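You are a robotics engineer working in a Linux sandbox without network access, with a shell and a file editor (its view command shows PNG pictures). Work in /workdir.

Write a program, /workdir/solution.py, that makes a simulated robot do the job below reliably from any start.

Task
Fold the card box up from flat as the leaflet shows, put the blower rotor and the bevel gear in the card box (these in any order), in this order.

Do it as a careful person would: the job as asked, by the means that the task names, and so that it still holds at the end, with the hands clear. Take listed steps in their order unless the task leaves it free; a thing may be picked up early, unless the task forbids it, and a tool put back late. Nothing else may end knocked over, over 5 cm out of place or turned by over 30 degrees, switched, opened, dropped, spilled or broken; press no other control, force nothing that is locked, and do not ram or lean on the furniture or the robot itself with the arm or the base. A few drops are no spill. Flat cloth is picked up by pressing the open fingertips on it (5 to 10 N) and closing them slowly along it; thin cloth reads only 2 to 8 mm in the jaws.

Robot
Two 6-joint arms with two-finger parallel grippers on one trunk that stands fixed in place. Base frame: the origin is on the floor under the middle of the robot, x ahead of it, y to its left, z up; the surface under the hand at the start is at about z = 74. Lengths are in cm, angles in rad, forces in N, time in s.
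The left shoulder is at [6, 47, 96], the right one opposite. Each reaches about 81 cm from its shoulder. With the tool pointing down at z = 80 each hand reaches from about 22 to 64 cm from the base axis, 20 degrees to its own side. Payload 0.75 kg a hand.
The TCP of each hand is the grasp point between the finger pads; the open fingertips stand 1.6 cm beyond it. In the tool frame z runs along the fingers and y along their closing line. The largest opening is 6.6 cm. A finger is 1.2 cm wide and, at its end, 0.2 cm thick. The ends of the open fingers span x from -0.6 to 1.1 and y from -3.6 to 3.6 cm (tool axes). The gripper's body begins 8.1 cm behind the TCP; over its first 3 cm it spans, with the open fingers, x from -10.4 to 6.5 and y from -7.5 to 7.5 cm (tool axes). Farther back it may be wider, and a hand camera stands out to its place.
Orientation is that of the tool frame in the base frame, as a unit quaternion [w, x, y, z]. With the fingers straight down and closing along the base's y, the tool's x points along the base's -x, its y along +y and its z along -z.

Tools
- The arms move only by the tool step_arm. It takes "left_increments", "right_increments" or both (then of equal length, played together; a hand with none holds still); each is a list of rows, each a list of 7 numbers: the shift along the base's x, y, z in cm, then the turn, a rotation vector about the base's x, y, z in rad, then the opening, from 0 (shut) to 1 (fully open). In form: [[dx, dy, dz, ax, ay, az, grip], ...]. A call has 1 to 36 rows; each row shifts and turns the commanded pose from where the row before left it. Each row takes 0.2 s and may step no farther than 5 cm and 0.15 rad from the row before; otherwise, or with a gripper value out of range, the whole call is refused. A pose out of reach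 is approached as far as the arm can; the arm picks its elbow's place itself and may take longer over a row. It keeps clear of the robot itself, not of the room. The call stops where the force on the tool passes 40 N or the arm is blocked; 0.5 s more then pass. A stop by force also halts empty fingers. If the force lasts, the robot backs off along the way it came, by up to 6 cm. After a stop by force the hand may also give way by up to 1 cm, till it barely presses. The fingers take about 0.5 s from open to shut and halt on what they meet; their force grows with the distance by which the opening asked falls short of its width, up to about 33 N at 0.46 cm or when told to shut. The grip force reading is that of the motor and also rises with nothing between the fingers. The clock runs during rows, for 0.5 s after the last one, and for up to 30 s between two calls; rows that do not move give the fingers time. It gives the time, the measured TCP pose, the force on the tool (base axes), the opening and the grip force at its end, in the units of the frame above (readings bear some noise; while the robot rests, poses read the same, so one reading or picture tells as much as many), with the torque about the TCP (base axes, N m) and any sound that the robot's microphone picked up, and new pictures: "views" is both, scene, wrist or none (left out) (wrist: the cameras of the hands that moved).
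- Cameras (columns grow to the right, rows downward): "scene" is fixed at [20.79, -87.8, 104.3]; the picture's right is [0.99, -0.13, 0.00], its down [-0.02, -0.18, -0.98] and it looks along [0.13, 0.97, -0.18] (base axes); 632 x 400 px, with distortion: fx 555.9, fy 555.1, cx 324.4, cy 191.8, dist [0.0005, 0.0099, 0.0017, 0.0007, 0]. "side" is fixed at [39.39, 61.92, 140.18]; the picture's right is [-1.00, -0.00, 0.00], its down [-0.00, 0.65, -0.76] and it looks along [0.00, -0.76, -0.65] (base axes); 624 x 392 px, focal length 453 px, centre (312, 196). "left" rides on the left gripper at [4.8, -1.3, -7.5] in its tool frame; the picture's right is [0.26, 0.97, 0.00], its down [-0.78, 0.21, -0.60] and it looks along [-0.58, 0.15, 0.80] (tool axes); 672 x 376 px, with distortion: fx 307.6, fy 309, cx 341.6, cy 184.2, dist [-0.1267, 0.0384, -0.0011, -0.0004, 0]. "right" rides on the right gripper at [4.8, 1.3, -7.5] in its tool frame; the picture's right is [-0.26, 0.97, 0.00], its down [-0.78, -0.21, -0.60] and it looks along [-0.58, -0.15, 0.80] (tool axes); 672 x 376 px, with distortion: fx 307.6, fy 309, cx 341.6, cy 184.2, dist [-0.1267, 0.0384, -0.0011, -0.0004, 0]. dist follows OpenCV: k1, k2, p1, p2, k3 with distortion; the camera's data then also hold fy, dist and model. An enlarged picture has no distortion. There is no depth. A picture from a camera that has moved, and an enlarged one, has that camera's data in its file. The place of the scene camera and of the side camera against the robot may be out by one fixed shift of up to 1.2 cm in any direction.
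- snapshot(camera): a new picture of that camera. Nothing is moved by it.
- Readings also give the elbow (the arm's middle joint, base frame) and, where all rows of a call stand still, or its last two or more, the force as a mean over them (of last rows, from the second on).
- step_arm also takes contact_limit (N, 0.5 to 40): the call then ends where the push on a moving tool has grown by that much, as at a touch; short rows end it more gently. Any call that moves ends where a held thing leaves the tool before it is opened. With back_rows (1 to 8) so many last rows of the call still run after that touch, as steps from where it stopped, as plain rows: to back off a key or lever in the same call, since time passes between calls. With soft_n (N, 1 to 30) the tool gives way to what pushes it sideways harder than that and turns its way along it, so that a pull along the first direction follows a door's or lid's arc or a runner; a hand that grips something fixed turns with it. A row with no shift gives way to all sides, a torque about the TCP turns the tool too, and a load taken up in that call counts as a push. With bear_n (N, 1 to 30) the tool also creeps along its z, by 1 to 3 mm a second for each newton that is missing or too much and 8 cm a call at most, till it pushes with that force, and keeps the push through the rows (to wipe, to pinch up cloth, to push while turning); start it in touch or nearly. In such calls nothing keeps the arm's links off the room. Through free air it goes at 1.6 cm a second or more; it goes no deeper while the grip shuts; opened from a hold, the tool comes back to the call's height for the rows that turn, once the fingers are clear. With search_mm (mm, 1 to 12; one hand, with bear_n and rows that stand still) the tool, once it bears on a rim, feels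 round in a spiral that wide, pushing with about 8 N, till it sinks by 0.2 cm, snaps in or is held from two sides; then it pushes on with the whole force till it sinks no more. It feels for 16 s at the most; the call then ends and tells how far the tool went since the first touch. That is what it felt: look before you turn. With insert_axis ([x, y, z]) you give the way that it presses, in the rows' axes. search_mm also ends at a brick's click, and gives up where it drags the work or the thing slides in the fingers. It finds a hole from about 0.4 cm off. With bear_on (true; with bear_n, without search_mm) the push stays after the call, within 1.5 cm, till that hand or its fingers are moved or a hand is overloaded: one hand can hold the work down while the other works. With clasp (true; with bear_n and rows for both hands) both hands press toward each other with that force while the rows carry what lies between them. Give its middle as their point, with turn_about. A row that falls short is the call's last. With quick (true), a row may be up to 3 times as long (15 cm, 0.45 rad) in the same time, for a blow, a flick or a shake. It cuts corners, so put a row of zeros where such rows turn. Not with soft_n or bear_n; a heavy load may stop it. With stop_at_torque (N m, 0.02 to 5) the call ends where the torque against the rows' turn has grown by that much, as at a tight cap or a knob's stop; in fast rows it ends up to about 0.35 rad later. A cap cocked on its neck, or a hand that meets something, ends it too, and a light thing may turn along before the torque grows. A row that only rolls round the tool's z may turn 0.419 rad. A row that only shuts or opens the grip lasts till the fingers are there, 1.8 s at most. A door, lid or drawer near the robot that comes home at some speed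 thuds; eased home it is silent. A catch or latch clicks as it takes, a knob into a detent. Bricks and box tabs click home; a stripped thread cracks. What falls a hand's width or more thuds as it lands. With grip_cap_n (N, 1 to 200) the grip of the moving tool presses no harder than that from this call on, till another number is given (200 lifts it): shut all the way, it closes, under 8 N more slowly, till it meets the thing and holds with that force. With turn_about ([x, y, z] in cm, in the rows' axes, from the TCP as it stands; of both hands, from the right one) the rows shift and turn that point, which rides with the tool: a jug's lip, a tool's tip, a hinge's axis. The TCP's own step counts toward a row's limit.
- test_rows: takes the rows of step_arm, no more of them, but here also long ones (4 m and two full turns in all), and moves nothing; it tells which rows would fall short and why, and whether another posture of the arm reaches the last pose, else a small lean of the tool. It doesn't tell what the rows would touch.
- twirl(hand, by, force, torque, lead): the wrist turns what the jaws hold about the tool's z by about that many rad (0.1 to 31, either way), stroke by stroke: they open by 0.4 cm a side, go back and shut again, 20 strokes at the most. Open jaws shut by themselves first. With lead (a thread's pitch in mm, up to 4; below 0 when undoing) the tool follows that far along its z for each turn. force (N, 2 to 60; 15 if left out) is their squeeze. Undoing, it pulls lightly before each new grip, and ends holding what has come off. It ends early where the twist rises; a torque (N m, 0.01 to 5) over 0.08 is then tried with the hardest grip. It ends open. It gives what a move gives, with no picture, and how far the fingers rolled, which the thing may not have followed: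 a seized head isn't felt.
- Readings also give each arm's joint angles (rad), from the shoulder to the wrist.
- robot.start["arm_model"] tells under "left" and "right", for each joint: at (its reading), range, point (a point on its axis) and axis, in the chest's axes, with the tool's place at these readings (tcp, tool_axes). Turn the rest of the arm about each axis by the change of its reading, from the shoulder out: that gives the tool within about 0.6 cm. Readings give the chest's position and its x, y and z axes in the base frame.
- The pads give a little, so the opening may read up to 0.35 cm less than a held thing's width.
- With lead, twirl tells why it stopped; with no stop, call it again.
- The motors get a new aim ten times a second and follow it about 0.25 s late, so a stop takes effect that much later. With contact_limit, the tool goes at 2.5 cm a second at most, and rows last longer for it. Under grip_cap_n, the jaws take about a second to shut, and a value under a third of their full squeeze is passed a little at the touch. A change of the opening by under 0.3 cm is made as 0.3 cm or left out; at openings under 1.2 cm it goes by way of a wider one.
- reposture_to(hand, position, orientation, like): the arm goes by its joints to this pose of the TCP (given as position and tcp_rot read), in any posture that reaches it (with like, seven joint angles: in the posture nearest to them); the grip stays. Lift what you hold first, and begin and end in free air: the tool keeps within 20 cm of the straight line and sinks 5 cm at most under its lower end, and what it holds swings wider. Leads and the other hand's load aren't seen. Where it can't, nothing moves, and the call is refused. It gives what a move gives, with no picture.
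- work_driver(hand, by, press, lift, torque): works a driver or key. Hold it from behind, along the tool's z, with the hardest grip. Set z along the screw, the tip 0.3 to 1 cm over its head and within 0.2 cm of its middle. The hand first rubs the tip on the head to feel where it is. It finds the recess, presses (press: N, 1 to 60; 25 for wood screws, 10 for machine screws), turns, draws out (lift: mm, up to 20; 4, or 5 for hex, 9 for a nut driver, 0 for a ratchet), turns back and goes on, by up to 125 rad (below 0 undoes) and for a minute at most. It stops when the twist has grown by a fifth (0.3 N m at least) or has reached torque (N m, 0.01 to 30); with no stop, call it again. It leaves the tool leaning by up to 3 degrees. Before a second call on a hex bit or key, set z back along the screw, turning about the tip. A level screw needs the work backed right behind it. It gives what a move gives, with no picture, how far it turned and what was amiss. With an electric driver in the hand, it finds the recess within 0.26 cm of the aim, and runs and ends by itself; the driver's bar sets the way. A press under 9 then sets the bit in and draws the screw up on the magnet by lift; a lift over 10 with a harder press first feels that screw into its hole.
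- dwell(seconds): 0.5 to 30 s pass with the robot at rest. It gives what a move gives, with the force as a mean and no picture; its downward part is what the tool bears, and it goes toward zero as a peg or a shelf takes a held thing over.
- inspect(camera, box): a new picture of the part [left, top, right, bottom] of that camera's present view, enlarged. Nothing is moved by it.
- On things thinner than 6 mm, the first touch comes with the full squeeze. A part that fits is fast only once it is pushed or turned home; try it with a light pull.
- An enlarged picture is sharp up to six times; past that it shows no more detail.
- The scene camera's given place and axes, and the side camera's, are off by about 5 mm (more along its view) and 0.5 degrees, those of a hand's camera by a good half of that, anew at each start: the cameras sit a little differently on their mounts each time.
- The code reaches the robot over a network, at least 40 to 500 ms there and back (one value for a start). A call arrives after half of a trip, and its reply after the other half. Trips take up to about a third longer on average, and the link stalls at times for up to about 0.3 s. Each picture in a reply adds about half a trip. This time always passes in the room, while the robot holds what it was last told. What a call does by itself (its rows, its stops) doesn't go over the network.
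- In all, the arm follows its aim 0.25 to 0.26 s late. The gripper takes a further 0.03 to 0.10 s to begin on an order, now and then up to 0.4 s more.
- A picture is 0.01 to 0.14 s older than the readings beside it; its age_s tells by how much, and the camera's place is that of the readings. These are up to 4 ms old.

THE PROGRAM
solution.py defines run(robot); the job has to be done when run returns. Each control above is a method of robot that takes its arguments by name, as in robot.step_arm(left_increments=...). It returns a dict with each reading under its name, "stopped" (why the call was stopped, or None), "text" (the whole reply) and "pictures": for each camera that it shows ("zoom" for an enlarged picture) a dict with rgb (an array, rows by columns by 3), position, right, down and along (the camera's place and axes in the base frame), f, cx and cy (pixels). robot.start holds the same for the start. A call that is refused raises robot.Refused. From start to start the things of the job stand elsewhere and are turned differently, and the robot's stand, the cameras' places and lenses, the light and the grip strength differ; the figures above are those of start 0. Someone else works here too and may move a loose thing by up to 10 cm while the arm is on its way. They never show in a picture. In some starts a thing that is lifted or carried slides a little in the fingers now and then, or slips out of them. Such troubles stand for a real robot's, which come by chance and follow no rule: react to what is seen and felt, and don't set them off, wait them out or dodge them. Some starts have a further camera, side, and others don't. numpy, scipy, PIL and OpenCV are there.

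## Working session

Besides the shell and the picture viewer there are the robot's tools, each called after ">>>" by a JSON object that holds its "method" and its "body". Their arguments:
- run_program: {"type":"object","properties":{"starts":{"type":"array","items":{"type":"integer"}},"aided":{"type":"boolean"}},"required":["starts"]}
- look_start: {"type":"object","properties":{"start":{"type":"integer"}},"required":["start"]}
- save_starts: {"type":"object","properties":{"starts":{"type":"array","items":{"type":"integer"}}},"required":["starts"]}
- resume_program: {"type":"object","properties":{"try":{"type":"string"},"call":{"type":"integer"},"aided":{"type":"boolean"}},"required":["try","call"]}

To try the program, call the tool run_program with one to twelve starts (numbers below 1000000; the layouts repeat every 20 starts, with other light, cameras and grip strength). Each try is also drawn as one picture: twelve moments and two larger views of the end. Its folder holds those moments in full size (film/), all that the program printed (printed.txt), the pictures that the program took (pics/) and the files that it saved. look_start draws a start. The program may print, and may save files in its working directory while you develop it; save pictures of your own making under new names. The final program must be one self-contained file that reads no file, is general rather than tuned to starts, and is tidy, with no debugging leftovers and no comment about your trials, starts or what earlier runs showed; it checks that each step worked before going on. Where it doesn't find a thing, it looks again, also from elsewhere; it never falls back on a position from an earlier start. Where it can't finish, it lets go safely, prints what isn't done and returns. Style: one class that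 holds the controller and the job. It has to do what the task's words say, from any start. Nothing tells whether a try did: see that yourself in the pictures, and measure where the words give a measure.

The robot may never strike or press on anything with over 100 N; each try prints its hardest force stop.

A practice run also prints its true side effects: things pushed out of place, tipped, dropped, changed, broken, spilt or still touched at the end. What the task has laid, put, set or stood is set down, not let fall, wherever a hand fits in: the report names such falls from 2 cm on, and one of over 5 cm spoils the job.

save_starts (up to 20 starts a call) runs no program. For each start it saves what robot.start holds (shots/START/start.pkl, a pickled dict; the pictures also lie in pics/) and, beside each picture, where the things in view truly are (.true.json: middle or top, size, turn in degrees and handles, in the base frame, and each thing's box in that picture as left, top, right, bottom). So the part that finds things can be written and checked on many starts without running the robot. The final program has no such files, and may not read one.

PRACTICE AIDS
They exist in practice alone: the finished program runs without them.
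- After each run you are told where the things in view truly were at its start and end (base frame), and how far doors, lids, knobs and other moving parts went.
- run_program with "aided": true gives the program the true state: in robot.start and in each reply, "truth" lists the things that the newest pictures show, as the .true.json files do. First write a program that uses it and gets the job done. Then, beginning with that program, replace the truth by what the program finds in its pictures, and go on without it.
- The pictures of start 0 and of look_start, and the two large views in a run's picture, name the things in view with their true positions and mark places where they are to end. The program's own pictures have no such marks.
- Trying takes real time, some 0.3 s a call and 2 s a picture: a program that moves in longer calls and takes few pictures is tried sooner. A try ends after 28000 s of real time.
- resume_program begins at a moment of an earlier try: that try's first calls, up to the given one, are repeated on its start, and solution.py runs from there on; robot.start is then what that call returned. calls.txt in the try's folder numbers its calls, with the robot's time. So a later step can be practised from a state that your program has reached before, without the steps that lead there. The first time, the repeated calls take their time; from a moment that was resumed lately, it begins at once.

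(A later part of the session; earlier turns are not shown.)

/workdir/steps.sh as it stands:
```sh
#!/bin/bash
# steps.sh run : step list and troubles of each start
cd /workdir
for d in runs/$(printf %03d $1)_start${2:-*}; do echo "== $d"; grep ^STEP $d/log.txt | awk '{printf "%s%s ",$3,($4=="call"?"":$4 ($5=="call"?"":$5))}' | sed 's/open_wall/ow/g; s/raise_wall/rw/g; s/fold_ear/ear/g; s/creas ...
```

>>> {"method": "run_program", "body": {"starts": [57,58,47,46,21,22,23,29,30,32], "aided": true}}

```text
start 57: the program ran to its end; ended at 895 s after 470 calls; force stops 0; side effects: none; picture: runs/088_start57/film.png
truly, at the start (base frame, cm): card box middle [42.1, -2.4, 74.1], turned -83.0 degrees; blower rotor middle [34.5, -32.3, 75.7], turned 45.0 degrees; card box inside top [42.5, -2.3, 74.3], turned -83.0 degrees; bevel gear middle [28.9, -26.6, 75.6], turned 45.0 degrees; folded teal t-shirt middle [57.2, -45.0, 79.2], turned -90.0 degrees; folded teal t-shirt middle [58.3, -45.1, 77.1], turned -89.0 degrees; card box left front ear middle [30.7, 9.7, 74.1], turned to 0.0 degrees (shut 90.0, open 0.0); card box front wall middle [32.3, -3.6, 74.1], turned to 0.0 degrees (shut 90.0, open 0.0); folded teal t-shirt middle [57.4, -44.8, 75.0], turned -91.0 degrees; card box left outer wall middle [40.2, 11.5, 74.1], turned to 0.0 degrees (shut 90.0, open 0.0); card box left wall top middle [39.8, 15.0, 74.1], turned to 0.0 degrees (shut 90.0, open 0.0); card box right inner wall middle [44.8, -23.1, 74.1], turned to 0.0 degrees (shut 90.0, open 0.0); order tray middle [31.7, -29.4, 74.6], turned 45.0 degrees; card box left inner wall middle [39.3, 18.4, 74.1], turned to 0.0 degrees (shut 90.0, open 0.0); card box right wall top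 middle [44.4, -19.7, 74.1], turned to 0.0 degrees (shut 90.0, open 0.0); card box left back ear middle [49.9, 12.3, 74.1], turned to 0.0 degrees (shut 90.0, open 0.0)
truly, at the end (base frame, cm): card box middle [33.4, 7.1, 74.1], turned -94.0 degrees; blower rotor middle [33.2, 9.3, 75.6], turned 45.0 degrees; card box inside top [33.8, 7.1, 74.3], turned -94.0 degrees; bevel gear middle [32.8, 3.2, 75.5], turned -45.0 degrees; card box left wall top middle [34.1, 17.6, 80.5], turned to 87.4 degrees (shut 90.0, open 0.0); card box left front ear middle [30.3, 17.8, 77.3], turned to 89.6 degrees (shut 90.0, open 0.0); card box left outer wall middle [34.1, 17.9, 77.3], turned to 89.5 degrees (shut 90.0, open 0.0); card box left inner wall middle [34.1, 17.2, 77.4], turned to 92.0 degrees (shut 90.0, open 0.0); order tray middle [32.3, -29.1, 74.6], turned 44.0 degrees; card box left back ear middle [37.8, 17.4, 77.3], turned to 89.6 degrees (shut 90.0, open 0.0); card box right wall top middle [32.7, -3.4, 80.5], turned to 88.0 degrees (shut 90.0, open 0.0); card box front wall middle [26.6, 7.5, 77.3], turned to 87.0 degrees (shut 90.0, open 0.0); card box right outer wall middle [32.7, -3.7, 77.3], turned to 89.5 degrees (shut 90.0, open 0.0); card box back wall middle [40.1, 6.7, 77.3], turned to 88.4 degrees (shut 90.0, open 0.0); card box right front ear middle [28.9, -3.1, 77.3], turned to 89.6 degrees (shut 90.0, open 0.0); card box right inner wall middle [32.8, -3.0, 77.4], turned to 91.3 degrees (shut 90.0, open 0.0)
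truly, parts that move: card box left front ear turns from 90 (shut) to 0 (open) degrees: 0 at the start, -24.4 to 145 on the way, 89.6 at the end; card box front wall turns from 90 (shut) to 0 (open) degrees: 0 at the start, 0 to 145.2 on the way, 87 at the end; card box left outer wall turns from 90 (shut) to 0 (open) degrees: 0 at the start, 0 to 90.4 on the way, 89.5 at the end; card box left wall top turns from 90 (shut) to 0 (open) degrees: 0 at the start, 0 to 99.9 on the way, 87.4 at the end; card box right inner wall turns from 90 (shut) to 0 (open) degrees: 0 at the start, -0.9 to 110.2 on the way, 91.3 at the end; card box left inner wall turns from 90 (shut) to 0 (open) degrees: 0 at the start, -0.1 to 106.8 on the way, 92 at the end; card box right wall top turns from 90 (shut) to 0 (open) degrees: 0 at the start, 0 to 98.2 on the way, 88 at the end; card box left back ear turns from 90 (shut) to 0 (open) degrees: 0 at the start, -26.1 to 149.4 on the way, 89.6 at the end
The box is folded and both parts are in it.

start 58: the program ran to its end; ended at 588 s after 372 calls; force stops 0; side effects: none; picture: runs/088_start58/film.png
truly, at the start (base frame, cm): card box middle [36.0, 7.2, 74.1], turned -59.0 degrees; blower rotor middle [32.6, -25.8, 75.7], turned -79.0 degrees; card box inside top [36.4, 7.4, 74.3], turned -59.0 degrees; bevel gear middle [40.4, -24.3, 75.6], turned -79.0 degrees; card box front wall middle [27.6, 2.1, 74.1], turned to 0.0 degrees (shut 90.0, open 0.0); card box back wall middle [44.4, 12.2, 74.1], turned to 0.0 degrees (shut 90.0, open 0.0); card box left outer wall middle [28.8, 19.2, 74.1], turned to 0.0 degrees (shut 90.0, open 0.0); card box left front ear middle [20.8, 13.8, 74.1], turned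 to 0.0 degrees (shut 90.0, open 0.0); card box left back ear middle [37.4, 23.7, 74.1], turned to 0.0 degrees (shut 90.0, open 0.0); card box left wall top middle [27.0, 22.2, 74.1], turned to 0.0 degrees (shut 90.0, open 0.0); card box right outer wall middle [43.2, -4.8, 74.1], turned to 0.0 degrees (shut 90.0, open 0.0); card box right front ear middle [34.7, -9.4, 74.1], turned to 0.0 degrees (shut 90.0, open 0.0); card box right back ear middle [51.3, 0.6, 74.1], turned to 0.0 degrees (shut 90.0, open 0.0); card box left inner wall middle [25.3, 25.1, 74.1], turned to 0.0 degrees (shut 90.0, open 0.0); card box right wall top middle [45.0, -7.8, 74.1], turned to 0.0 degrees (shut 90.0, open 0.0); box leaflet middle [63.7, 3.9, 87.3], turned -85.0 degrees
truly, at the end (base frame, cm): card box middle [32.4, 6.3, 74.1], turned -88.0 degrees; blower rotor middle [32.1, 7.6, 75.6], turned -72.0 degrees; card box inside top [32.8, 6.3, 74.3], turned -88.0 degrees; bevel gear middle [32.5, 2.8, 75.5], turned -86.0 degrees; card box left wall top middle [32.1, 16.8, 80.5], turned to 89.0 degrees (shut 90.0, open 0.0); card box left outer wall middle [32.1, 17.1, 77.3], turned to 89.5 degrees (shut 90.0, open 0.0); card box left front ear middle [28.3, 16.7, 77.3], turned to 89.6 degrees (shut 90.0, open 0.0); card box left inner wall middle [32.1, 16.4, 77.4], turned to 90.3 degrees (shut 90.0, open 0.0); card box left back ear middle [35.9, 16.9, 77.3], turned to 89.6 degrees (shut 90.0, open 0.0); order tray middle [38.0, -24.8, 74.6], turned -79.0 degrees; card box right wall top middle [32.7, -4.2, 80.5], turned to 87.3 degrees (shut 90.0, open 0.0); card box front wall middle [25.6, 6.1, 77.3], turned to 86.7 degrees (shut 90.0, open 0.0); card box right outer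 wall middle [32.7, -4.6, 77.3], turned to 89.5 degrees (shut 90.0, open 0.0); card box right front ear middle [28.9, -4.3, 77.3], turned to 89.6 degrees (shut 90.0, open 0.0); card box right inner wall middle [32.7, -3.8, 77.4], turned to 92.0 degrees (shut 90.0, open 0.0); card box back wall middle [39.2, 6.5, 77.3], turned to 88.3 degrees (shut 90.0, open 0.0)
truly, parts that move: card box front wall turns from 90 (shut) to 0 (open) degrees: 0 at the start, 0 to 145.8 on the way, 86.7 at the end; card box back wall turns from 90 (shut) to 0 (open) degrees: 0 at the start, 0 to 140.8 on the way, 88.3 at the end; card box left outer wall turns from 90 (shut) to 0 (open) degrees: 0 at the start, 0 to 90.4 on the way, 89.5 at the end; card box left front ear turns from 90 (shut) to 0 (open) degrees: 0 at the start, -26.1 to 147.3 on the way, 89.6 at the end; card box left back ear turns from 90 (shut) to 0 (open) degrees: 0 at the start, -12.4 to 146.6 on the way, 89.6 at the end; card box left wall top turns from 90 (shut) to 0 (open) degrees: 0 at the start, 0 to 99.8 on the way, 89 at the end; card box right outer wall turns from 90 (shut) to 0 (open) degrees: 0 at the start, 0 to 90.4 on the way, 89.5 at the end; card box right front ear turns from 90 (shut) to 0 (open) degrees: 0 at the start, -26.1 to 148.2 on the way, 89.6 at the end
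The box is folded and both parts are in it.

start 47: the program ran to its end; ended at 675 s after 351 calls; force stops 0; side effects: none; picture: runs/088_start47/film.png
truly, at the start (base frame, cm): card box middle [40.1, 1.0, 74.1], turned -98.0 degrees; blower rotor middle [27.1, -32.9, 75.7], turned -64.0 degrees; card box inside top [40.5, 0.9, 74.3], turned -98.0 degrees; bevel gear middle [34.3, -29.4, 75.6], turned -64.0 degrees; card box front wall middle [30.4, 2.3, 74.1], turned to 0.0 degrees (shut 90.0, open 0.0); card box left front ear middle [32.4, 15.7, 74.1], turned to 0.0 degrees (shut 90.0, open 0.0); card box left outer wall middle [42.1, 14.8, 74.1], turned to 0.0 degrees (shut 90.0, open 0.0); card box back wall middle [49.9, -0.4, 74.1], turned to 0.0 degrees (shut 90.0, open 0.0); card box right front ear middle [28.7, -11.1, 74.1], turned to 0.0 degrees (shut 90.0, open 0.0); card box left wall top middle [42.6, 18.3, 74.1], turned to 0.0 degrees (shut 90.0, open 0.0); card box right outer wall middle [38.2, -12.9, 74.1], turned to 0.0 degrees (shut 90.0, open 0.0); card box left back ear middle [51.6, 13.0, 74.1], turned to 0.0 degrees (shut 90.0, open 0.0); card box left inner wall middle [43.1, 21.7, 74.1], turned to 0.0 degrees (shut 90.0, open 0.0); card box right wall top middle [37.7, -16.4, 74.1], turned to 0.0 degrees (shut 90.0, open 0.0); folded teal t-shirt middle [57.2, -45.0, 79.2], turned -90.0 degrees; card box right back ear middle [47.9, -13.7, 74.1], turned to 0.0 degrees (shut 90.0, open 0.0)
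truly, at the end (base frame, cm): card box middle [32.6, 6.9, 74.1], turned -90.0 degrees; blower rotor middle [32.6, 9.3, 75.6], turned -156.0 degrees; card box inside top [33.0, 6.9, 74.3], turned -90.0 degrees; bevel gear middle [32.3, 3.1, 75.5], turned -64.0 degrees; card box left wall top middle [32.7, 17.4, 80.5], turned to 86.3 degrees (shut 90.0, open 0.0); card box left front ear middle [28.8, 17.5, 77.4], turned to 89.5 degrees (shut 90.0, open 0.0); card box left outer wall middle [32.7, 17.8, 77.3], turned to 89.5 degrees (shut 90.0, open 0.0); card box left inner wall middle [32.7, 17.1, 77.4], turned to 93.0 degrees (shut 90.0, open 0.0); card box left back ear middle [36.5, 17.4, 77.3], turned to 89.6 degrees (shut 90.0, open 0.0); order tray middle [30.0, -31.1, 74.6], turned -64.0 degrees; card box right wall top middle [32.6, -3.6, 80.4], turned to 90.9 degrees (shut 90.0, open 0.0); card box front wall middle [25.8, 7.0, 77.3], turned to 86.0 degrees (shut 90.0, open 0.0); card box back wall middle [39.4, 6.9, 77.3], turned to 87.9 degrees (shut 90.0, open 0.0); card box right outer wall middle [32.5, -3.9, 77.3], turned to 89.5 degrees (shut 90.0, open 0.0); card box right back ear middle [36.3, -3.6, 77.3], turned to 89.6 degrees (shut 90.0, open 0.0); folded teal t-shirt middle [57.2, -45.0, 79.2], turned -90.0 degrees
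truly, parts that move: card box front wall turns from 90 (shut) to 0 (open) degrees: 0 at the start, 0 to 141.4 on the way, 86 at the end; card box left front ear turns from 90 (shut) to 0 (open) degrees: 0 at the start, -13.6 to 148.1 on the way, 89.5 at the end; card box left outer wall turns from 90 (shut) to 0 (open) degrees: 0 at the start, 0 to 90.4 on the way, 89.5 at the end; card box back wall turns from 90 (shut) to 0 (open) degrees: 0 at the start, 0 to 144.6 on the way, 87.9 at the end; card box right front ear turns from 90 (shut) to 0 (open) degrees: 0 at the start, -13.6 to 149.8 on the way, 89.5 at the end; card box left wall top turns from 90 (shut) to 0 (open) degrees: 0 at the start, 0 to 98.8 on the way, 86.3 at the end; card box right outer wall turns from 90 (shut) to 0 (open) degrees: 0 at the start, 0 to 90.5 on the way, 89.5 at the end; card box left back ear turns from 90 (shut) to 0 (open) degrees: 0 at the start, -22.7 to 146.9 on the way, 89.6 at the end
The box is folded and both parts are in it.

start 46: the program ran to its end; ended at 596 s after 355 calls; force stops 0; side effects: none; picture: runs/088_start46/film.png
truly, at the start (base frame, cm): card box middle [42.0, 9.5, 74.1], turned -93.0 degrees; blower rotor middle [34.2, -25.7, 75.7], turned -148.0 degrees; card box inside top [42.4, 9.5, 74.3], turned -93.0 degrees; bevel gear middle [38.4, -32.5, 75.6], turned -148.0 degrees; card box front wall middle [32.2, 10.1, 74.1], turned to 0.0 degrees (shut 90.0, open 0.0); card box left front ear middle [33.1, 23.5, 74.1], turned to 0.0 degrees (shut 90.0, open 0.0); order tray middle [36.3, -29.1, 74.6], turned -148.0 degrees; card box right inner wall middle [40.8, -11.4, 74.1], turned to 0.0 degrees (shut 90.0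, open 0.0); card box right front ear middle [31.5, -3.4, 74.1], turned to 0.0 degrees (shut 90.0, open 0.0); card box left outer wall middle [42.8, 23.5, 74.1], turned to 0.0 degrees (shut 90.0, open 0.0); card box right wall top middle [41.0, -7.9, 74.1], turned to 0.0 degrees (shut 90.0, open 0.0); card box right outer wall middle [41.2, -4.5, 74.1], turned to 0.0 degrees (shut 90.0, open 0.0); card box back wall middle [51.8, 9.0, 74.1], turned to 0.0 degrees (shut 90.0, open 0.0); card box left wall top middle [43.0, 27.0, 74.1], turned to 0.0 degrees (shut 90.0, open 0.0); card box left inner wall middle [43.1, 30.4, 74.1], turned to 0.0 degrees (shut 90.0, open 0.0); card box left back ear middle [52.4, 22.4, 74.1], turned to 0.0 degrees (shut 90.0, open 0.0)
truly, at the end (base frame, cm): card box middle [33.5, 7.8, 74.1], turned -91.0 degrees; blower rotor middle [33.7, 9.5, 75.6], turned -146.0 degrees; card box inside top [33.9, 7.7, 74.3], turned -91.0 degrees; bevel gear middle [33.7, 4.9, 75.5], turned -145.0 degrees; card box left wall top middle [33.7, 18.3, 80.5], turned to 87.8 degrees (shut 90.0, open 0.0); card box left front ear middle [29.9, 18.3, 77.4], turned to 89.6 degrees (shut 90.0, open 0.0); card box left outer wall middle [33.7, 18.6, 77.3], turned to 89.5 degrees (shut 90.0, open 0.0); card box left inner wall middle [33.7, 17.9, 77.4], turned to 91.5 degrees (shut 90.0, open 0.0); card box left back ear middle [37.5, 18.2, 77.2], turned to 89.6 degrees (shut 90.0, open 0.0); order tray middle [36.5, -29.1, 74.6], turned -148.0 degrees; card box front wall middle [26.7, 7.9, 77.3], turned to 86.2 degrees (shut 90.0, open 0.0); card box right wall top middle [33.3, -2.8, 80.5], turned to 87.9 degrees (shut 90.0, open 0.0); card box back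 wall middle [40.2, 7.6, 77.3], turned to 88.8 degrees (shut 90.0, open 0.0); card box right outer wall middle [33.3, -3.1, 77.3], turned to 89.5 degrees (shut 90.0, open 0.0); card box right front ear middle [29.5, -2.7, 77.4], turned to 89.5 degrees (shut 90.0, open 0.0); card box right inner wall middle [33.3, -2.4, 77.4], turned to 91.4 degrees (shut 90.0, open 0.0)
truly, parts that move: card box front wall turns from 90 (shut) to 0 (open) degrees: 0 at the start, 0 to 145.6 on the way, 86.2 at the end; card box left front ear turns from 90 (shut) to 0 (open) degrees: 0 at the start, -25.5 to 150.1 on the way, 89.6 at the end; card box right inner wall turns from 90 (shut) to 0 (open) degrees: 0 at the start, 0 to 110.2 on the way, 91.4 at the end; card box right front ear turns from 90 (shut) to 0 (open) degrees: 0 at the start, -25.5 to 141.2 on the way, 89.5 at the end; card box left outer wall turns from 90 (shut) to 0 (open) degrees: 0 at the start, -0.2 to 90.4 on the way, 89.5 at the end; card box right wall top turns from 90 (shut) to 0 (open) degrees: 0 at the start, 0 to 98.9 on the way, 87.9 at the end; card box right outer wall turns from 90 (shut) to 0 (open) degrees: 0 at the start, -0.3 to 90.4 on the way, 89.5 at the end; card box back wall turns from 90 (shut) to 0 (open) degrees: 0 at the start, 0 to 145.8 on the way, 88.8 at the end
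The box is folded and both parts are in it.

start 21: the program ran to its end; ended at 447 s after 268 calls; force stops 0; side effects: om box is still touched; picture: runs/088_start21/film.png
truly, at the start (base frame, cm): card box middle [38.7, 23.0, 74.1], turned -101.0 degrees; blower rotor middle [25.9, -7.7, 75.7], turned -149.0 degrees; card box inside top [39.1, 22.9, 74.3], turned -101.0 degrees; bevel gear middle [30.0, -14.5, 75.6], turned -149.0 degrees; card box right inner wall middle [34.8, 2.4, 74.1], turned to 0.0 degrees (shut 90.0, open 0.0); order tray middle [28.0, -11.1, 74.6], turned -149.0 degrees; card box right wall top middle [35.4, 5.8, 74.1], turned to 0.0 degrees (shut 90.0, open 0.0); card box right front ear middle [26.7, 11.6, 74.1], turned to 0.0 degrees (shut 90.0, open 0.0); card box right outer wall middle [36.1, 9.2, 74.1], turned to 0.0 degrees (shut 90.0, open 0.0); card box left wall top middle [42.1, 40.1, 74.1], turned to 0.0 degrees (shut 90.0, open 0.0); card box left inner wall middle [42.7, 43.5, 74.1], turned to 0.0 degrees (shut 90.0, open 0.0); card box left outer wall middle [41.4, 36.7, 74.1], turned to 0.0 degrees (shut 90.0, open 0.0); card box right back ear middle [45.7, 7.9, 74.1], turned to 0.0 degrees (shut 90.0, open 0.0); card box left back ear middle [50.8, 34.4, 74.1], turned to 0.0 degrees (shut 90.0, open 0.0); card box left front ear middle [31.8, 38.0, 74.1], turned to 0.0 degrees (shut 90.0, open 0.0); card box front wall middle [29.1, 24.8, 74.1], turned to 0.0 degrees (shut 90.0, open 0.0)
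truly, at the end (base frame, cm): card box middle [41.4, 18.1, 74.1], turned -87.0 degrees; blower rotor middle [25.9, -7.7, 75.7], turned -149.0 degrees; card box inside top [41.8, 18.1, 74.3], turned -87.0 degrees; bevel gear middle [30.0, -14.5, 75.6], turned -149.0 degrees; card box right outer wall middle [42.3, 4.1, 74.2], turned to 0.1 degrees (shut 90.0, open 0.0); card box right wall top middle [42.5, 0.6, 74.2], turned to 0.5 degrees (shut 90.0, open 0.0); card box right back ear middle [49.3, 5.1, 77.2], turned to -0.8 degrees (shut 90.0, open 0.0); card box right front ear middle [33.2, 4.1, 75.9], turned to 0.5 degrees (shut 90.0, open 0.0); card box right inner wall middle [42.7, -2.8, 74.2], turned to -0.0 degrees (shut 90.0, open 0.0); card box back wall middle [48.4, 18.5, 77.3], turned to 83.8 degrees (shut 90.0, open 0.0); card box front wall middle [32.2, 17.5, 76.0], turned to 34.8 degrees (shut 90.0, open 0.0); card box left back ear middle [47.6, 32.0, 77.2], turned to -0.8 degrees (shut 90.0, open 0.0); card box left outer wall middle [40.6, 32.1, 74.2], turned to 0.0 degrees (shut 90.0, open 0.0); card box left front ear middle [31.5, 31.0, 75.9], turned to 0.5 degrees (shut 90.0, open 0.0); card box left wall top middle [40.4, 35.6, 74.2], turned to 0.1 degrees (shut 90.0, open 0.0); box leaflet middle [65.3, 14.6, 87.3], turned -97.0 degrees
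truly, parts that move: card box right inner wall turns from 90 (shut) to 0 (open) degrees: 0 at the start, 0 to 0 on the way, -0 at the end; card box right wall top turns from 90 (shut) to 0 (open) degrees: 0 at the start, 0 to 0.5 on the way, 0.5 at the end; card box right front ear turns from 90 (shut) to 0 (open) degrees: 0 at the start, 0 to 1.1 on the way, 0.5 at the end; card box right outer wall turns from 90 (shut) to 0 (open) degrees: 0 at the start, -0.1 to 2 on the way, 0.1 at the end; card box left wall top turns from 90 (shut) to 0 (open) degrees: 0 at the start, 0 to 0.1 on the way, 0.1 at the end; card box left inner wall turns from 90 (shut) to 0 (open) degrees: 0 at the start, 0 to 0 on the way, -0 at the end; card box left outer wall turns from 90 (shut) to 0 (open) degrees: 0 at the start, 0 to 0.8 on the way, 0 at the end; card box right back ear turns from 90 (shut) to 0 (open) degrees: 0 at the start, -14.4 to 0 on the way, -0.8 at the end

start 22: the program ran to its end; ended at 581 s after 348 calls; force stops 0; side effects: none; picture: runs/088_start22/film.png
truly, at the start (base frame, cm): card box middle [41.0, 17.5, 74.1], turned -110.0 degrees; blower rotor middle [34.1, -12.5, 75.7], turned -86.0 degrees; card box inside top [41.3, 17.3, 74.3], turned -110.0 degrees; bevel gear middle [42.1, -11.8, 75.6], turned -86.0 degrees; card box front wall middle [31.7, 20.8, 74.1], turned to 0.0 degrees (shut 90.0, open 0.0); card box left front ear middle [36.5, 33.4, 74.1], turned to 0.0 degrees (shut 90.0, open 0.0); card box left outer wall middle [45.8, 30.6, 74.1], turned to 0.0 degrees (shut 90.0, open 0.0); order tray middle [38.1, -12.2, 74.6], turned -86.0 degrees; card box left wall top middle [46.9, 33.9, 74.1], turned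 to 0.0 degrees (shut 90.0, open 0.0); card box right front ear middle [27.3, 8.1, 74.1], turned to 0.0 degrees (shut 90.0, open 0.0); card box back wall middle [50.2, 14.1, 74.1], turned to 0.0 degrees (shut 90.0, open 0.0); card box right inner wall middle [33.8, -2.2, 74.1], turned to 0.0 degrees (shut 90.0, open 0.0); card box right outer wall middle [36.2, 4.3, 74.1], turned to 0.0 degrees (shut 90.0, open 0.0); card box right wall top middle [35.0, 1.0, 74.1], turned to 0.0 degrees (shut 90.0, open 0.0); card box left inner wall middle [48.1, 37.1, 74.1], turned to 0.0 degrees (shut 90.0, open 0.0); card box left back ear middle [54.7, 26.8, 74.1], turned to 0.0 degrees (shut 90.0, open 0.0)
truly, at the end (base frame, cm): card box middle [32.3, 5.9, 74.1], turned -91.0 degrees; blower rotor middle [32.1, 7.7, 75.6], turned -86.0 degrees; card box inside top [32.7, 5.9, 74.3], turned -91.0 degrees; bevel gear middle [32.3, 2.1, 75.5], turned -91.0 degrees; card box left wall top middle [32.4, 16.4, 80.5], turned to 86.1 degrees (shut 90.0, open 0.0); card box left outer wall middle [32.4, 16.8, 77.3], turned to 89.6 degrees (shut 90.0, open 0.0); card box left front ear middle [28.6, 16.5, 77.3], turned to 89.6 degrees (shut 90.0, open 0.0); card box left inner wall middle [32.4, 16.1, 77.4], turned to 93.2 degrees (shut 90.0, open 0.0); card box left back ear middle [36.2, 16.4, 77.3], turned to 89.6 degrees (shut 90.0, open 0.0); card box right wall top middle [32.2, -4.6, 80.5], turned to 87.0 degrees (shut 90.0, open 0.0); order tray middle [39.0, -12.1, 74.6], turned -86.0 degrees; card box right outer wall middle [32.2, -4.9, 77.3], turned to 89.5 degrees (shut 90.0, open 0.0); card box front wall middle [25.5, 6.0, 77.3], turned to 87.2 degrees (shut 90.0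, open 0.0); card box right front ear middle [28.4, -4.6, 77.3], turned to 89.6 degrees (shut 90.0, open 0.0); card box right inner wall middle [32.2, -4.2, 77.4], turned to 92.3 degrees (shut 90.0, open 0.0); card box right back ear middle [36.0, -4.6, 77.3], turned to 89.6 degrees (shut 90.0, open 0.0)
truly, parts that move: card box front wall turns from 90 (shut) to 0 (open) degrees: 0 at the start, 0 to 147.1 on the way, 87.2 at the end; card box left front ear turns from 90 (shut) to 0 (open) degrees: 0 at the start, -28.3 to 153.6 on the way, 89.6 at the end; card box left outer wall turns from 90 (shut) to 0 (open) degrees: 0 at the start, 0 to 90.4 on the way, 89.6 at the end; card box left wall top turns from 90 (shut) to 0 (open) degrees: 0 at the start, 0 to 99.9 on the way, 86.1 at the end; card box right front ear turns from 90 (shut) to 0 (open) degrees: 0 at the start, -28.3 to 149.2 on the way, 89.6 at the end; card box back wall turns from 90 (shut) to 0 (open) degrees: 0 at the start, 0 to 146.2 on the way, 87.9 at the end; card box right inner wall turns from 90 (shut) to 0 (open) degrees: 0 at the start, 0 to 109.4 on the way, 92.3 at the end; card box right outer wall turns from 90 (shut) to 0 (open) degrees: 0 at the start, 0 to 90.4 on the way, 89.5 at the end
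The box is folded and both parts are in it.

start 23: the program ran to its end; ended at 586 s after 342 calls; force stops 0; side effects: none; picture: runs/088_start23/film.png
truly, at the start (base frame, cm): card box middle [26.0, 19.8, 74.1], turned -66.0 degrees; blower rotor middle [25.2, -20.2, 75.7], turned -3.0 degrees; card box inside top [26.4, 19.9, 74.3], turned -66.0 degrees; bevel gear middle [25.6, -12.2, 75.6], turned -3.0 degrees; card box back wall middle [35.0, 23.8, 74.1], turned to 0.0 degrees (shut 90.0, open 0.0); card box left back ear middle [29.3, 36.0, 74.1], turned to 0.0 degrees (shut 90.0, open 0.0); card box right inner wall middle [34.6, 0.7, 74.1], turned to 0.0 degrees (shut 90.0, open 0.0); card box right wall top middle [33.2, 3.8, 74.1], turned to 0.0 degrees (shut 90.0, open 0.0); card box right outer wall middle [31.7, 7.0, 74.1], turned to 0.0 degrees (shut 90.0, open 0.0); card box left outer wall middle [20.3, 32.5, 74.1], turned to 0.0 degrees (shut 90.0, open 0.0); box leaflet middle [63.5, 19.4, 87.3], turned -107.0 degrees; order tray middle [25.4, -16.2, 74.6], turned -3.0 degrees; card box right front ear middle [22.7, 3.5, 74.1], turned to 0.0 degrees (shut 90.0, open 0.0); card box right back ear middle [40.4, 11.4, 74.1], turned to 0.0 degrees (shut 90.0, open 0.0); card box left wall top middle [18.9, 35.7, 74.1], turned to 0.0 degrees (shut 90.0, open 0.0); card box left inner wall middle [17.4, 38.8, 74.1], turned to 0.0 degrees (shut 90.0, open 0.0)
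truly, at the end (base frame, cm): card box middle [32.2, 5.9, 74.1], turned -90.0 degrees; blower rotor middle [32.1, 7.3, 75.6], turned -106.0 degrees; card box inside top [32.6, 5.9, 74.3], turned -90.0 degrees; bevel gear middle [32.3, 2.3, 75.5], turned -109.0 degrees; card box left wall top middle [32.3, 16.4, 80.5], turned to 87.5 degrees (shut 90.0, open 0.0); card box left outer wall middle [32.3, 16.8, 77.3], turned to 89.5 degrees (shut 90.0, open 0.0); card box left inner wall middle [32.3, 16.0, 77.4], turned to 91.9 degrees (shut 90.0, open 0.0); card box left back ear middle [36.1, 16.4, 77.3], turned to 89.6 degrees (shut 90.0, open 0.0); order tray middle [26.9, -20.6, 74.6], turned -18.0 degrees; card box right wall top middle [32.1, -4.6, 80.5], turned to 89.4 degrees (shut 90.0, open 0.0); folded teal t-shirt middle [52.2, -30.0, 79.2], turned -90.0 degrees; card box right outer wall middle [32.1, -4.9, 77.3], turned to 89.5 degrees (shut 90.0, open 0.0); card box front wall middle [25.4, 5.9, 77.3], turned to 87.0 degrees (shut 90.0, open 0.0); card box right front ear middle [28.3, -4.6, 77.3], turned to 89.6 degrees (shut 90.0, open 0.0); card box right inner wall middle [32.1, -4.2, 77.4], turned to 89.9 degrees (shut 90.0, open 0.0); card box right back ear middle [36.0, -4.6, 77.3], turned to 89.6 degrees (shut 90.0, open 0.0)
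truly, parts that move: card box back wall turns from 90 (shut) to 0 (open) degrees: 0 at the start, 0 to 149.6 on the way, 86.9 at the end; card box left back ear turns from 90 (shut) to 0 (open) degrees: 0 at the start, -39.1 to 151.2 on the way, 89.6 at the end; card box right inner wall turns from 90 (shut) to 0 (open) degrees: 0 at the start, -0.1 to 110.6 on the way, 89.9 at the end; card box right wall top turns from 90 (shut) to 0 (open) degrees: 0 at the start, 0 to 98.7 on the way, 89.4 at the end; card box right outer wall turns from 90 (shut) to 0 (open) degrees: 0 at the start, 0 to 90.4 on the way, 89.5 at the end; card box left outer wall turns from 90 (shut) to 0 (open) degrees: 0 at the start, 0 to 90.4 on the way, 89.5 at the end; card box right front ear turns from 90 (shut) to 0 (open) degrees: 0 at the start, -27.9 to 153.1 on the way, 89.6 at the end; card box right back ear turns from 90 (shut) to 0 (open) degrees: 0 at the start, -39.1 to 150.9 on the way, 89.6 at the end
The box is folded and both parts are in it.

start 29: the program ran to its end; ended at 1116 s after 547 calls; force stops 0; side effects: none; picture: runs/088_start29/film.png
truly, at the start (base frame, cm): card box middle [34.0, 18.8, 74.1], turned -67.0 degrees; blower rotor middle [38.0, -21.7, 75.7], turned -68.0 degrees; card box inside top [34.4, 19.0, 74.3], turned -67.0 degrees; bevel gear middle [45.4, -18.6, 75.6], turned -68.0 degrees; card box back wall middle [43.0, 22.7, 74.1], turned to 0.0 degrees (shut 90.0, open 0.0); order tray middle [41.7, -20.1, 74.6], turned -68.0 degrees; card box left outer wall middle [28.5, 31.7, 74.1], turned to 0.0 degrees (shut 90.0, open 0.0); card box front wall middle [24.9, 15.0, 74.1], turned to 0.0 degrees (shut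 90.0, open 0.0); card box left back ear middle [37.6, 35.0, 74.1], turned to 0.0 degrees (shut 90.0, open 0.0); card box right inner wall middle [42.1, -0.4, 74.1], turned to 0.0 degrees (shut 90.0, open 0.0); card box right outer wall middle [39.4, 6.0, 74.1], turned to 0.0 degrees (shut 90.0, open 0.0); card box left wall top middle [27.2, 35.0, 74.1], turned to 0.0 degrees (shut 90.0, open 0.0); card box right front ear middle [30.3, 2.7, 74.1], turned to 0.0 degrees (shut 90.0, open 0.0); card box right back ear middle [48.2, 10.2, 74.1], turned to 0.0 degrees (shut 90.0, open 0.0); card box left front ear middle [19.8, 27.5, 74.1], turned to 0.0 degrees (shut 90.0, open 0.0); card box right wall top middle [40.8, 2.7, 74.1], turned to 0.0 degrees (shut 90.0, open 0.0)
truly, at the end (base frame, cm): card box middle [32.0, 7.3, 74.1], turned -90.0 degrees; blower rotor middle [31.8, 9.0, 75.6], turned -67.0 degrees; card box inside top [32.4, 7.3, 74.3], turned -90.0 degrees; bevel gear middle [31.6, 3.5, 75.5], turned -67.0 degrees; card box left wall top middle [32.1, 17.8, 80.5], turned to 86.4 degrees (shut 90.0, open 0.0); card box left outer wall middle [32.1, 18.1, 77.3], turned to 89.5 degrees (shut 90.0, open 0.0); card box left inner wall middle [32.1, 17.4, 77.4], turned to 92.9 degrees (shut 90.0, open 0.0); card box left front ear middle [28.2, 17.8, 77.3], turned to 89.6 degrees (shut 90.0, open 0.0); card box left back ear middle [35.8, 17.8, 77.2], turned to 89.6 degrees (shut 90.0, open 0.0); order tray middle [43.4, -19.9, 74.6], turned -67.0 degrees; card box front wall middle [25.2, 7.3, 77.3], turned to 87.0 degrees (shut 90.0, open 0.0); card box right wall top middle [31.9, -3.2, 80.5], turned to 87.2 degrees (shut 90.0, open 0.0); card box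 back wall middle [38.7, 7.2, 77.3], turned to 88.6 degrees (shut 90.0, open 0.0); card box right outer wall middle [31.9, -3.6, 77.3], turned to 89.5 degrees (shut 90.0, open 0.0); card box right front ear middle [28.1, -3.2, 77.3], turned to 89.6 degrees (shut 90.0, open 0.0); card box right inner wall middle [31.9, -2.8, 77.4], turned to 92.1 degrees (shut 90.0, open 0.0)
truly, parts that move: card box back wall turns from 90 (shut) to 0 (open) degrees: 0 at the start, 0 to 147 on the way, 88.6 at the end; card box left outer wall turns from 90 (shut) to 0 (open) degrees: 0 at the start, 0 to 90.4 on the way, 89.5 at the end; card box front wall turns from 90 (shut) to 0 (open) degrees: 0 at the start, 0 to 145.3 on the way, 87 at the end; card box left back ear turns from 90 (shut) to 0 (open) degrees: 0 at the start, -27.9 to 152.2 on the way, 89.6 at the end; card box right inner wall turns from 90 (shut) to 0 (open) degrees: 0 at the start, -1 to 109.9 on the way, 92.1 at the end; card box right outer wall turns from 90 (shut) to 0 (open) degrees: 0 at the start, 0 to 90 on the way, 89.5 at the end; card box left wall top turns from 90 (shut) to 0 (open) degrees: 0 at the start, 0 to 99.9 on the way, 86.4 at the end; card box right front ear turns from 90 (shut) to 0 (open) degrees: 0 at the start, -24.8 to 153.8 on the way, 89.6 at the end
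The box is folded and both parts are in it.

start 30: the program ran to its end; ended at 612 s after 344 calls; force stops 0; side effects: none; picture: runs/088_start30/film.png
truly, at the start (base frame, cm): card box middle [35.0, 14.2, 74.1], turned -90.0 degrees; blower rotor middle [31.6, -16.5, 75.7], turned -112.0 degrees; card box inside top [35.4, 14.2, 74.3], turned -90.0 degrees; bevel gear middle [39.0, -19.6, 75.6], turned -112.0 degrees; card box front wall middle [25.2, 14.2, 74.1], turned to 0.0 degrees (shut 90.0, open 0.0); card box right outer wall middle [35.0, 0.2, 74.1], turned to 0.0 degrees (shut 90.0, open 0.0); card box back wall middle [44.9, 14.2, 74.1], turned to 0.0 degrees (shut 90.0, open 0.0); card box right front ear middle [25.3, 0.7, 74.1], turned to 0.0 degrees (shut 90.0, open 0.0); order tray middle [35.3, -18.0, 74.6], turned -112.0 degrees; card box right inner wall middle [35.0, -6.7, 74.1], turned to 0.0 degrees (shut 90.0, open 0.0); card box right wall top middle [35.0, -3.3, 74.1], turned to 0.0 degrees (shut 90.0, open 0.0); card box left outer wall middle [35.1, 28.2, 74.1], turned to 0.0 degrees (shut 90.0, open 0.0); card box right back ear middle [44.7, 0.7, 74.1], turned to 0.0 degrees (shut 90.0, open 0.0); card box left front ear middle [25.4, 27.7, 74.1], turned to 0.0 degrees (shut 90.0, open 0.0); card box left back ear middle [44.8, 27.6, 74.1], turned to 0.0 degrees (shut 90.0, open 0.0); card box left wall top middle [35.1, 31.7, 74.1], turned to 0.0 degrees (shut 90.0, open 0.0)
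truly, at the end (base frame, cm): card box middle [32.1, 6.4, 74.1], turned -91.0 degrees; blower rotor middle [32.1, 8.0, 75.6], turned -110.0 degrees; card box inside top [32.5, 6.4, 74.3], turned -91.0 degrees; bevel gear middle [31.8, 2.6, 75.5], turned -112.0 degrees; card box left wall top middle [32.3, 16.9, 80.5], turned to 86.6 degrees (shut 90.0, open 0.0); card box left outer wall middle [32.3, 17.2, 77.3], turned to 89.5 degrees (shut 90.0, open 0.0); card box left front ear middle [28.5, 16.9, 77.3], turned to 89.6 degrees (shut 90.0, open 0.0); card box left inner wall middle [32.3, 16.5, 77.4], turned to 92.7 degrees (shut 90.0, open 0.0); card box left back ear middle [36.0, 16.8, 77.3], turned to 89.6 degrees (shut 90.0, open 0.0); order tray middle [35.8, -18.0, 74.6], turned -112.0 degrees; card box right wall top middle [32.0, -4.2, 80.5], turned to 88.0 degrees (shut 90.0, open 0.0); card box front wall middle [25.3, 6.4, 77.3], turned to 86.9 degrees (shut 90.0, open 0.0); card box back wall middle [38.9, 6.3, 77.3], turned to 88.3 degrees (shut 90.0, open 0.0); card box right outer wall middle [32.0, -4.5, 77.3], turned to 89.5 degrees (shut 90.0, open 0.0); card box right front ear middle [28.2, -4.1, 77.3], turned to 89.6 degrees (shut 90.0, open 0.0); card box right inner wall middle [32.0, -3.8, 77.4], turned to 91.4 degrees (shut 90.0, open 0.0)
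truly, parts that move: card box front wall turns from 90 (shut) to 0 (open) degrees: 0 at the start, 0 to 146.3 on the way, 86.9 at the end; card box right outer wall turns from 90 (shut) to 0 (open) degrees: 0 at the start, 0 to 90.5 on the way, 89.5 at the end; card box back wall turns from 90 (shut) to 0 (open) degrees: 0 at the start, 0 to 145.1 on the way, 88.3 at the end; card box right front ear turns from 90 (shut) to 0 (open) degrees: 0 at the start, -27.7 to 155.2 on the way, 89.6 at the end; card box right inner wall turns from 90 (shut) to 0 (open) degrees: 0 at the start, 0 to 108.8 on the way, 91.4 at the end; card box right wall top turns from 90 (shut) to 0 (open) degrees: 0 at the start, 0 to 98.4 on the way, 88 at the end; card box left outer wall turns from 90 (shut) to 0 (open) degrees: 0 at the start, 0 to 90.4 on the way, 89.5 at the end; card box right back ear turns from 90 (shut) to 0 (open) degrees: 0 at the start, -24.2 to 159.6 on the way, 89.6 at the end
The box is folded and both parts are in it.

start 32: the program ran to its end; ended at 675 s after 383 calls; force stops 0; side effects: none; picture: runs/088_start32/film.png
truly, at the start (base frame, cm): card box middle [31.8, 13.2, 74.1], turned -103.0 degrees; blower rotor middle [23.5, -17.2, 75.7], turned -107.0 degrees; card box inside top [32.2, 13.1, 74.3], turned -103.0 degrees; bevel gear middle [31.1, -19.5, 75.6], turned -107.0 degrees; card box back wall middle [41.4, 11.1, 74.1], turned to 0.0 degrees (shut 90.0, open 0.0); card box left back ear middle [44.2, 24.3, 74.1], turned to 0.0 degrees (shut 90.0, open 0.0); card box left outer wall middle [34.9, 26.9, 74.1], turned to 0.0 degrees (shut 90.0, open 0.0); card box left wall top middle [35.7, 30.3, 74.1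], turned to 0.0 degrees (shut 90.0, open 0.0); card box front wall middle [22.2, 15.4, 74.1], turned to 0.0 degrees (shut 90.0, open 0.0); card box left inner wall middle [36.4, 33.6, 74.1], turned to 0.0 degrees (shut 90.0, open 0.0); box leaflet middle [64.4, 17.2, 87.3], turned -104.0 degrees; card box left front ear middle [25.4, 28.5, 74.1], turned to 0.0 degrees (shut 90.0, open 0.0); card box right back ear middle [38.3, -2.0, 74.1], turned to 0.0 degrees (shut 90.0, open 0.0); card box right outer wall middle [28.7, -0.4, 74.1], turned to 0.0 degrees (shut 90.0, open 0.0); order tray middle [27.3, -18.4, 74.6], turned -107.0 degrees; card box right inner wall middle [27.2, -7.2, 74.1], turned to 0.0 degrees (shut 90.0, open 0.0)
truly, at the end (base frame, cm): card box middle [32.6, 5.8, 74.1], turned -91.0 degrees; blower rotor middle [32.2, 7.3, 75.6], turned 165.0 degrees; card box inside top [33.0, 5.8, 74.3], turned -91.0 degrees; bevel gear middle [32.2, 1.4, 75.5], turned 166.0 degrees; card box left wall top middle [32.8, 16.4, 80.5], turned to 85.7 degrees (shut 90.0, open 0.0); card box left outer wall middle [32.8, 16.7, 77.3], turned to 89.6 degrees (shut 90.0, open 0.0); card box left front ear middle [28.9, 16.4, 77.4], turned to 89.5 degrees (shut 90.0, open 0.0); card box left inner wall middle [32.8, 16.0, 77.4], turned to 93.6 degrees (shut 90.0, open 0.0); card box left back ear middle [36.5, 16.3, 77.2], turned to 89.6 degrees (shut 90.0, open 0.0); order tray middle [27.7, -17.1, 74.6], turned -106.0 degrees; card box right wall top middle [32.4, -4.7, 80.5], turned to 81.2 degrees (shut 90.0, open 0.0); folded teal t-shirt middle [52.2, -30.0, 79.2], turned -90.0 degrees; card box right outer wall middle [32.4, -5.0, 77.3], turned to 89.6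 degrees (shut 90.0, open 0.0); card box front wall middle [25.7, 6.0, 77.3], turned to 86.0 degrees (shut 90.0, open 0.0); card box right front ear middle [28.5, -4.6, 77.4], turned to 89.6 degrees (shut 90.0, open 0.0); card box right inner wall middle [32.4, -4.3, 77.5], turned to 98.1 degrees (shut 90.0, open 0.0)
truly, parts that move: card box back wall turns from 90 (shut) to 0 (open) degrees: 0 at the start, 0 to 146.4 on the way, 88.8 at the end; card box left back ear turns from 90 (shut) to 0 (open) degrees: 0 at the start, -27.9 to 150.9 on the way, 89.6 at the end; card box left outer wall turns from 90 (shut) to 0 (open) degrees: 0 at the start, -0.5 to 90.4 on the way, 89.6 at the end; card box left wall top turns from 90 (shut) to 0 (open) degrees: 0 at the start, 0 to 99 on the way, 85.7 at the end; card box front wall turns from 90 (shut) to 0 (open) degrees: 0 at the start, 0 to 141.6 on the way, 86 at the end; card box left inner wall turns from 90 (shut) to 0 (open) degrees: 0 at the start, -0.1 to 104.5 on the way, 93.6 at the end; card box left front ear turns from 90 (shut) to 0 (open) degrees: 0 at the start, -14 to 152.1 on the way, 89.5 at the end; card box right back ear turns from 90 (shut) to 0 (open) degrees: 0 at the start, -27.9 to 149.8 on the way, 89.6 at the end
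The box is folded and both parts are in it.
```

```bash
cd /workdir; ./steps.sh 88
```

```text
== runs/088_start21
survey slide survey ow1 rw1 st39.0 ow-1 st39.0 rw-1 st39.0 st39.0 rw-1 ow-1 st39.0 rw-1 rw-1 st39.0 
stop
== runs/088_start22
survey slide survey ow1 rw1 st39.0 ow-1 rw-1 ear-11 ear11 ear-1-1 ear1-1 sq-1 cf-1 rf-1 cf1 rf1 pickrotor placerotor pickgear placegear 
== runs/088_start23
survey slide survey ow1 rw1 st39.0 ow-1 rw-1 ear-11 ear11 ear-1-1 ear1-1 sq-1 cf-1 rf-1 cf1 rf1 pickrotor placerotor pickgear placegear 
== runs/088_start29
survey slide survey ow1 rw1 st39.0 ow-1 rw-1 ear-11 ear11 ear-1-1 ear1-1 survey judge sq-1 cf-1 survey judge cf-1 survey judge ear-1-1 ear1-1 sq-1 cf-1 cf-1 survey judge ear-1-1 ear1-1 sq-1 cf-1 rf-1 cf1 rf1 pickrotor placerotor pickgear placegear 
  # ['stops so far: 1', 'stopped in row 7 (right hand): the arm was blocked; the commanded pose is now the measured one']
FAILED RuntimeError('a move was stopped') ['fold_ear:1053', 'judge:743', 'view_end:738', 'travel:683', 'move:646'] F77 B87 rf90 lf90 rb37 lb91 Lo1 box[31.8 17.  -2. ] t1
FAILED RuntimeError('the flap has not come up') ['crease_flap:1103'] F87 B86 rf90 lf90 rb37 lb90 Rt23 Ri-1 Lo1 box[32.  17.4 -2. ] t0
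FAILED RuntimeError('the flap has not come up') ['crease_flap:1103'] F86 B87 rf90 lf90 rb37 lb90 Rt26 Ri-1 Lo0 box[31.4 17.6 -3. ] t0
FAILED RuntimeError('the flap has not come up') ['crease_flap:1103'] F87 B88 rf86 lf90 rb69 lb90 Rt29 Lo0 box[33.1 17.4 -1. ] t0
== runs/088_start30
survey slide survey ow1 rw1 st39.0 ow-1 rw-1 ear-11 ear11 ear-1-1 ear1-1 sq-1 cf-1 rf-1 cf1 rf1 pickrotor placerotor pickgear placegear 
== runs/088_start32
survey slide survey ow1 rw1 st39.0 ow-1 ow-1 rw-1 ear-11 ear11 ear-1-1 ear1-1 sq-1 cf-1 rf-1 cf1 rf1 pickrotor placerotor pickgear placegear 
== runs/088_start46
survey slide survey ow1 rw1 st39.0 ow-1 st39.0 rw-1 ear-11 ear11 ear-1-1 ear1-1 sq-1 cf-1 rf-1 cf1 rf1 pickrotor placerotor pickgear placegear 
== runs/088_start47
survey slide survey ow1 rw1 st39.0 ow-1 rw-1 ear-11 ear11 ear-1-1 ear1-1 sq-1 cf-1 rf-1 cf1 rf1 pickrotor placerotor pickgear placegear 
== runs/088_start57
survey slide survey ow1 rw1 st39.0 ow-1 rw-1 ear-11 ear11 ear-1-1 ear1-1 survey judge sq-1 cf-1 survey judge cf-1 survey judge ear-1-1 ear1-1 sq-1 cf-1 rf-1 cf1 rf1 pickrotor placerotor pickgear placegear 
  # ['stops so far: 1', 'stopped in row 7 (right hand): the arm was blocked; the commanded pose is now the measured one']
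FAILED RuntimeError('a move was stopped') ['fold_ear:1053', 'judge:743', 'view_end:738', 'travel:683', 'move:646'] F78 B88 rf86 lf86 rb36 lb89 Lo1 box[31.7 17.3 -1. ] t1
FAILED RuntimeError('the flap has not come up') ['crease_flap:1103'] F86 B87 rf86 lf86 rb36 lb89 Rt22 Ri-1 Lo1 box[32.1 17.7 -2. ] t0
FAILED RuntimeError('the flap has not come up') ['crease_flap:1103'] F86 B88 rf86 lf86 rb36 lb89 Rt23 Ri-1 Lo0 box[31.9 17.8 -2. ] t0
== runs/088_start58
survey slide survey ow1 rw1 st39.0 ow-1 ow-1 rw-1 ear-11 ear11 ear-1-1 ear1-1 sq-1 cf-1 rf-1 cf1 rf1 pickrotor placerotor pickgear placegear 
```

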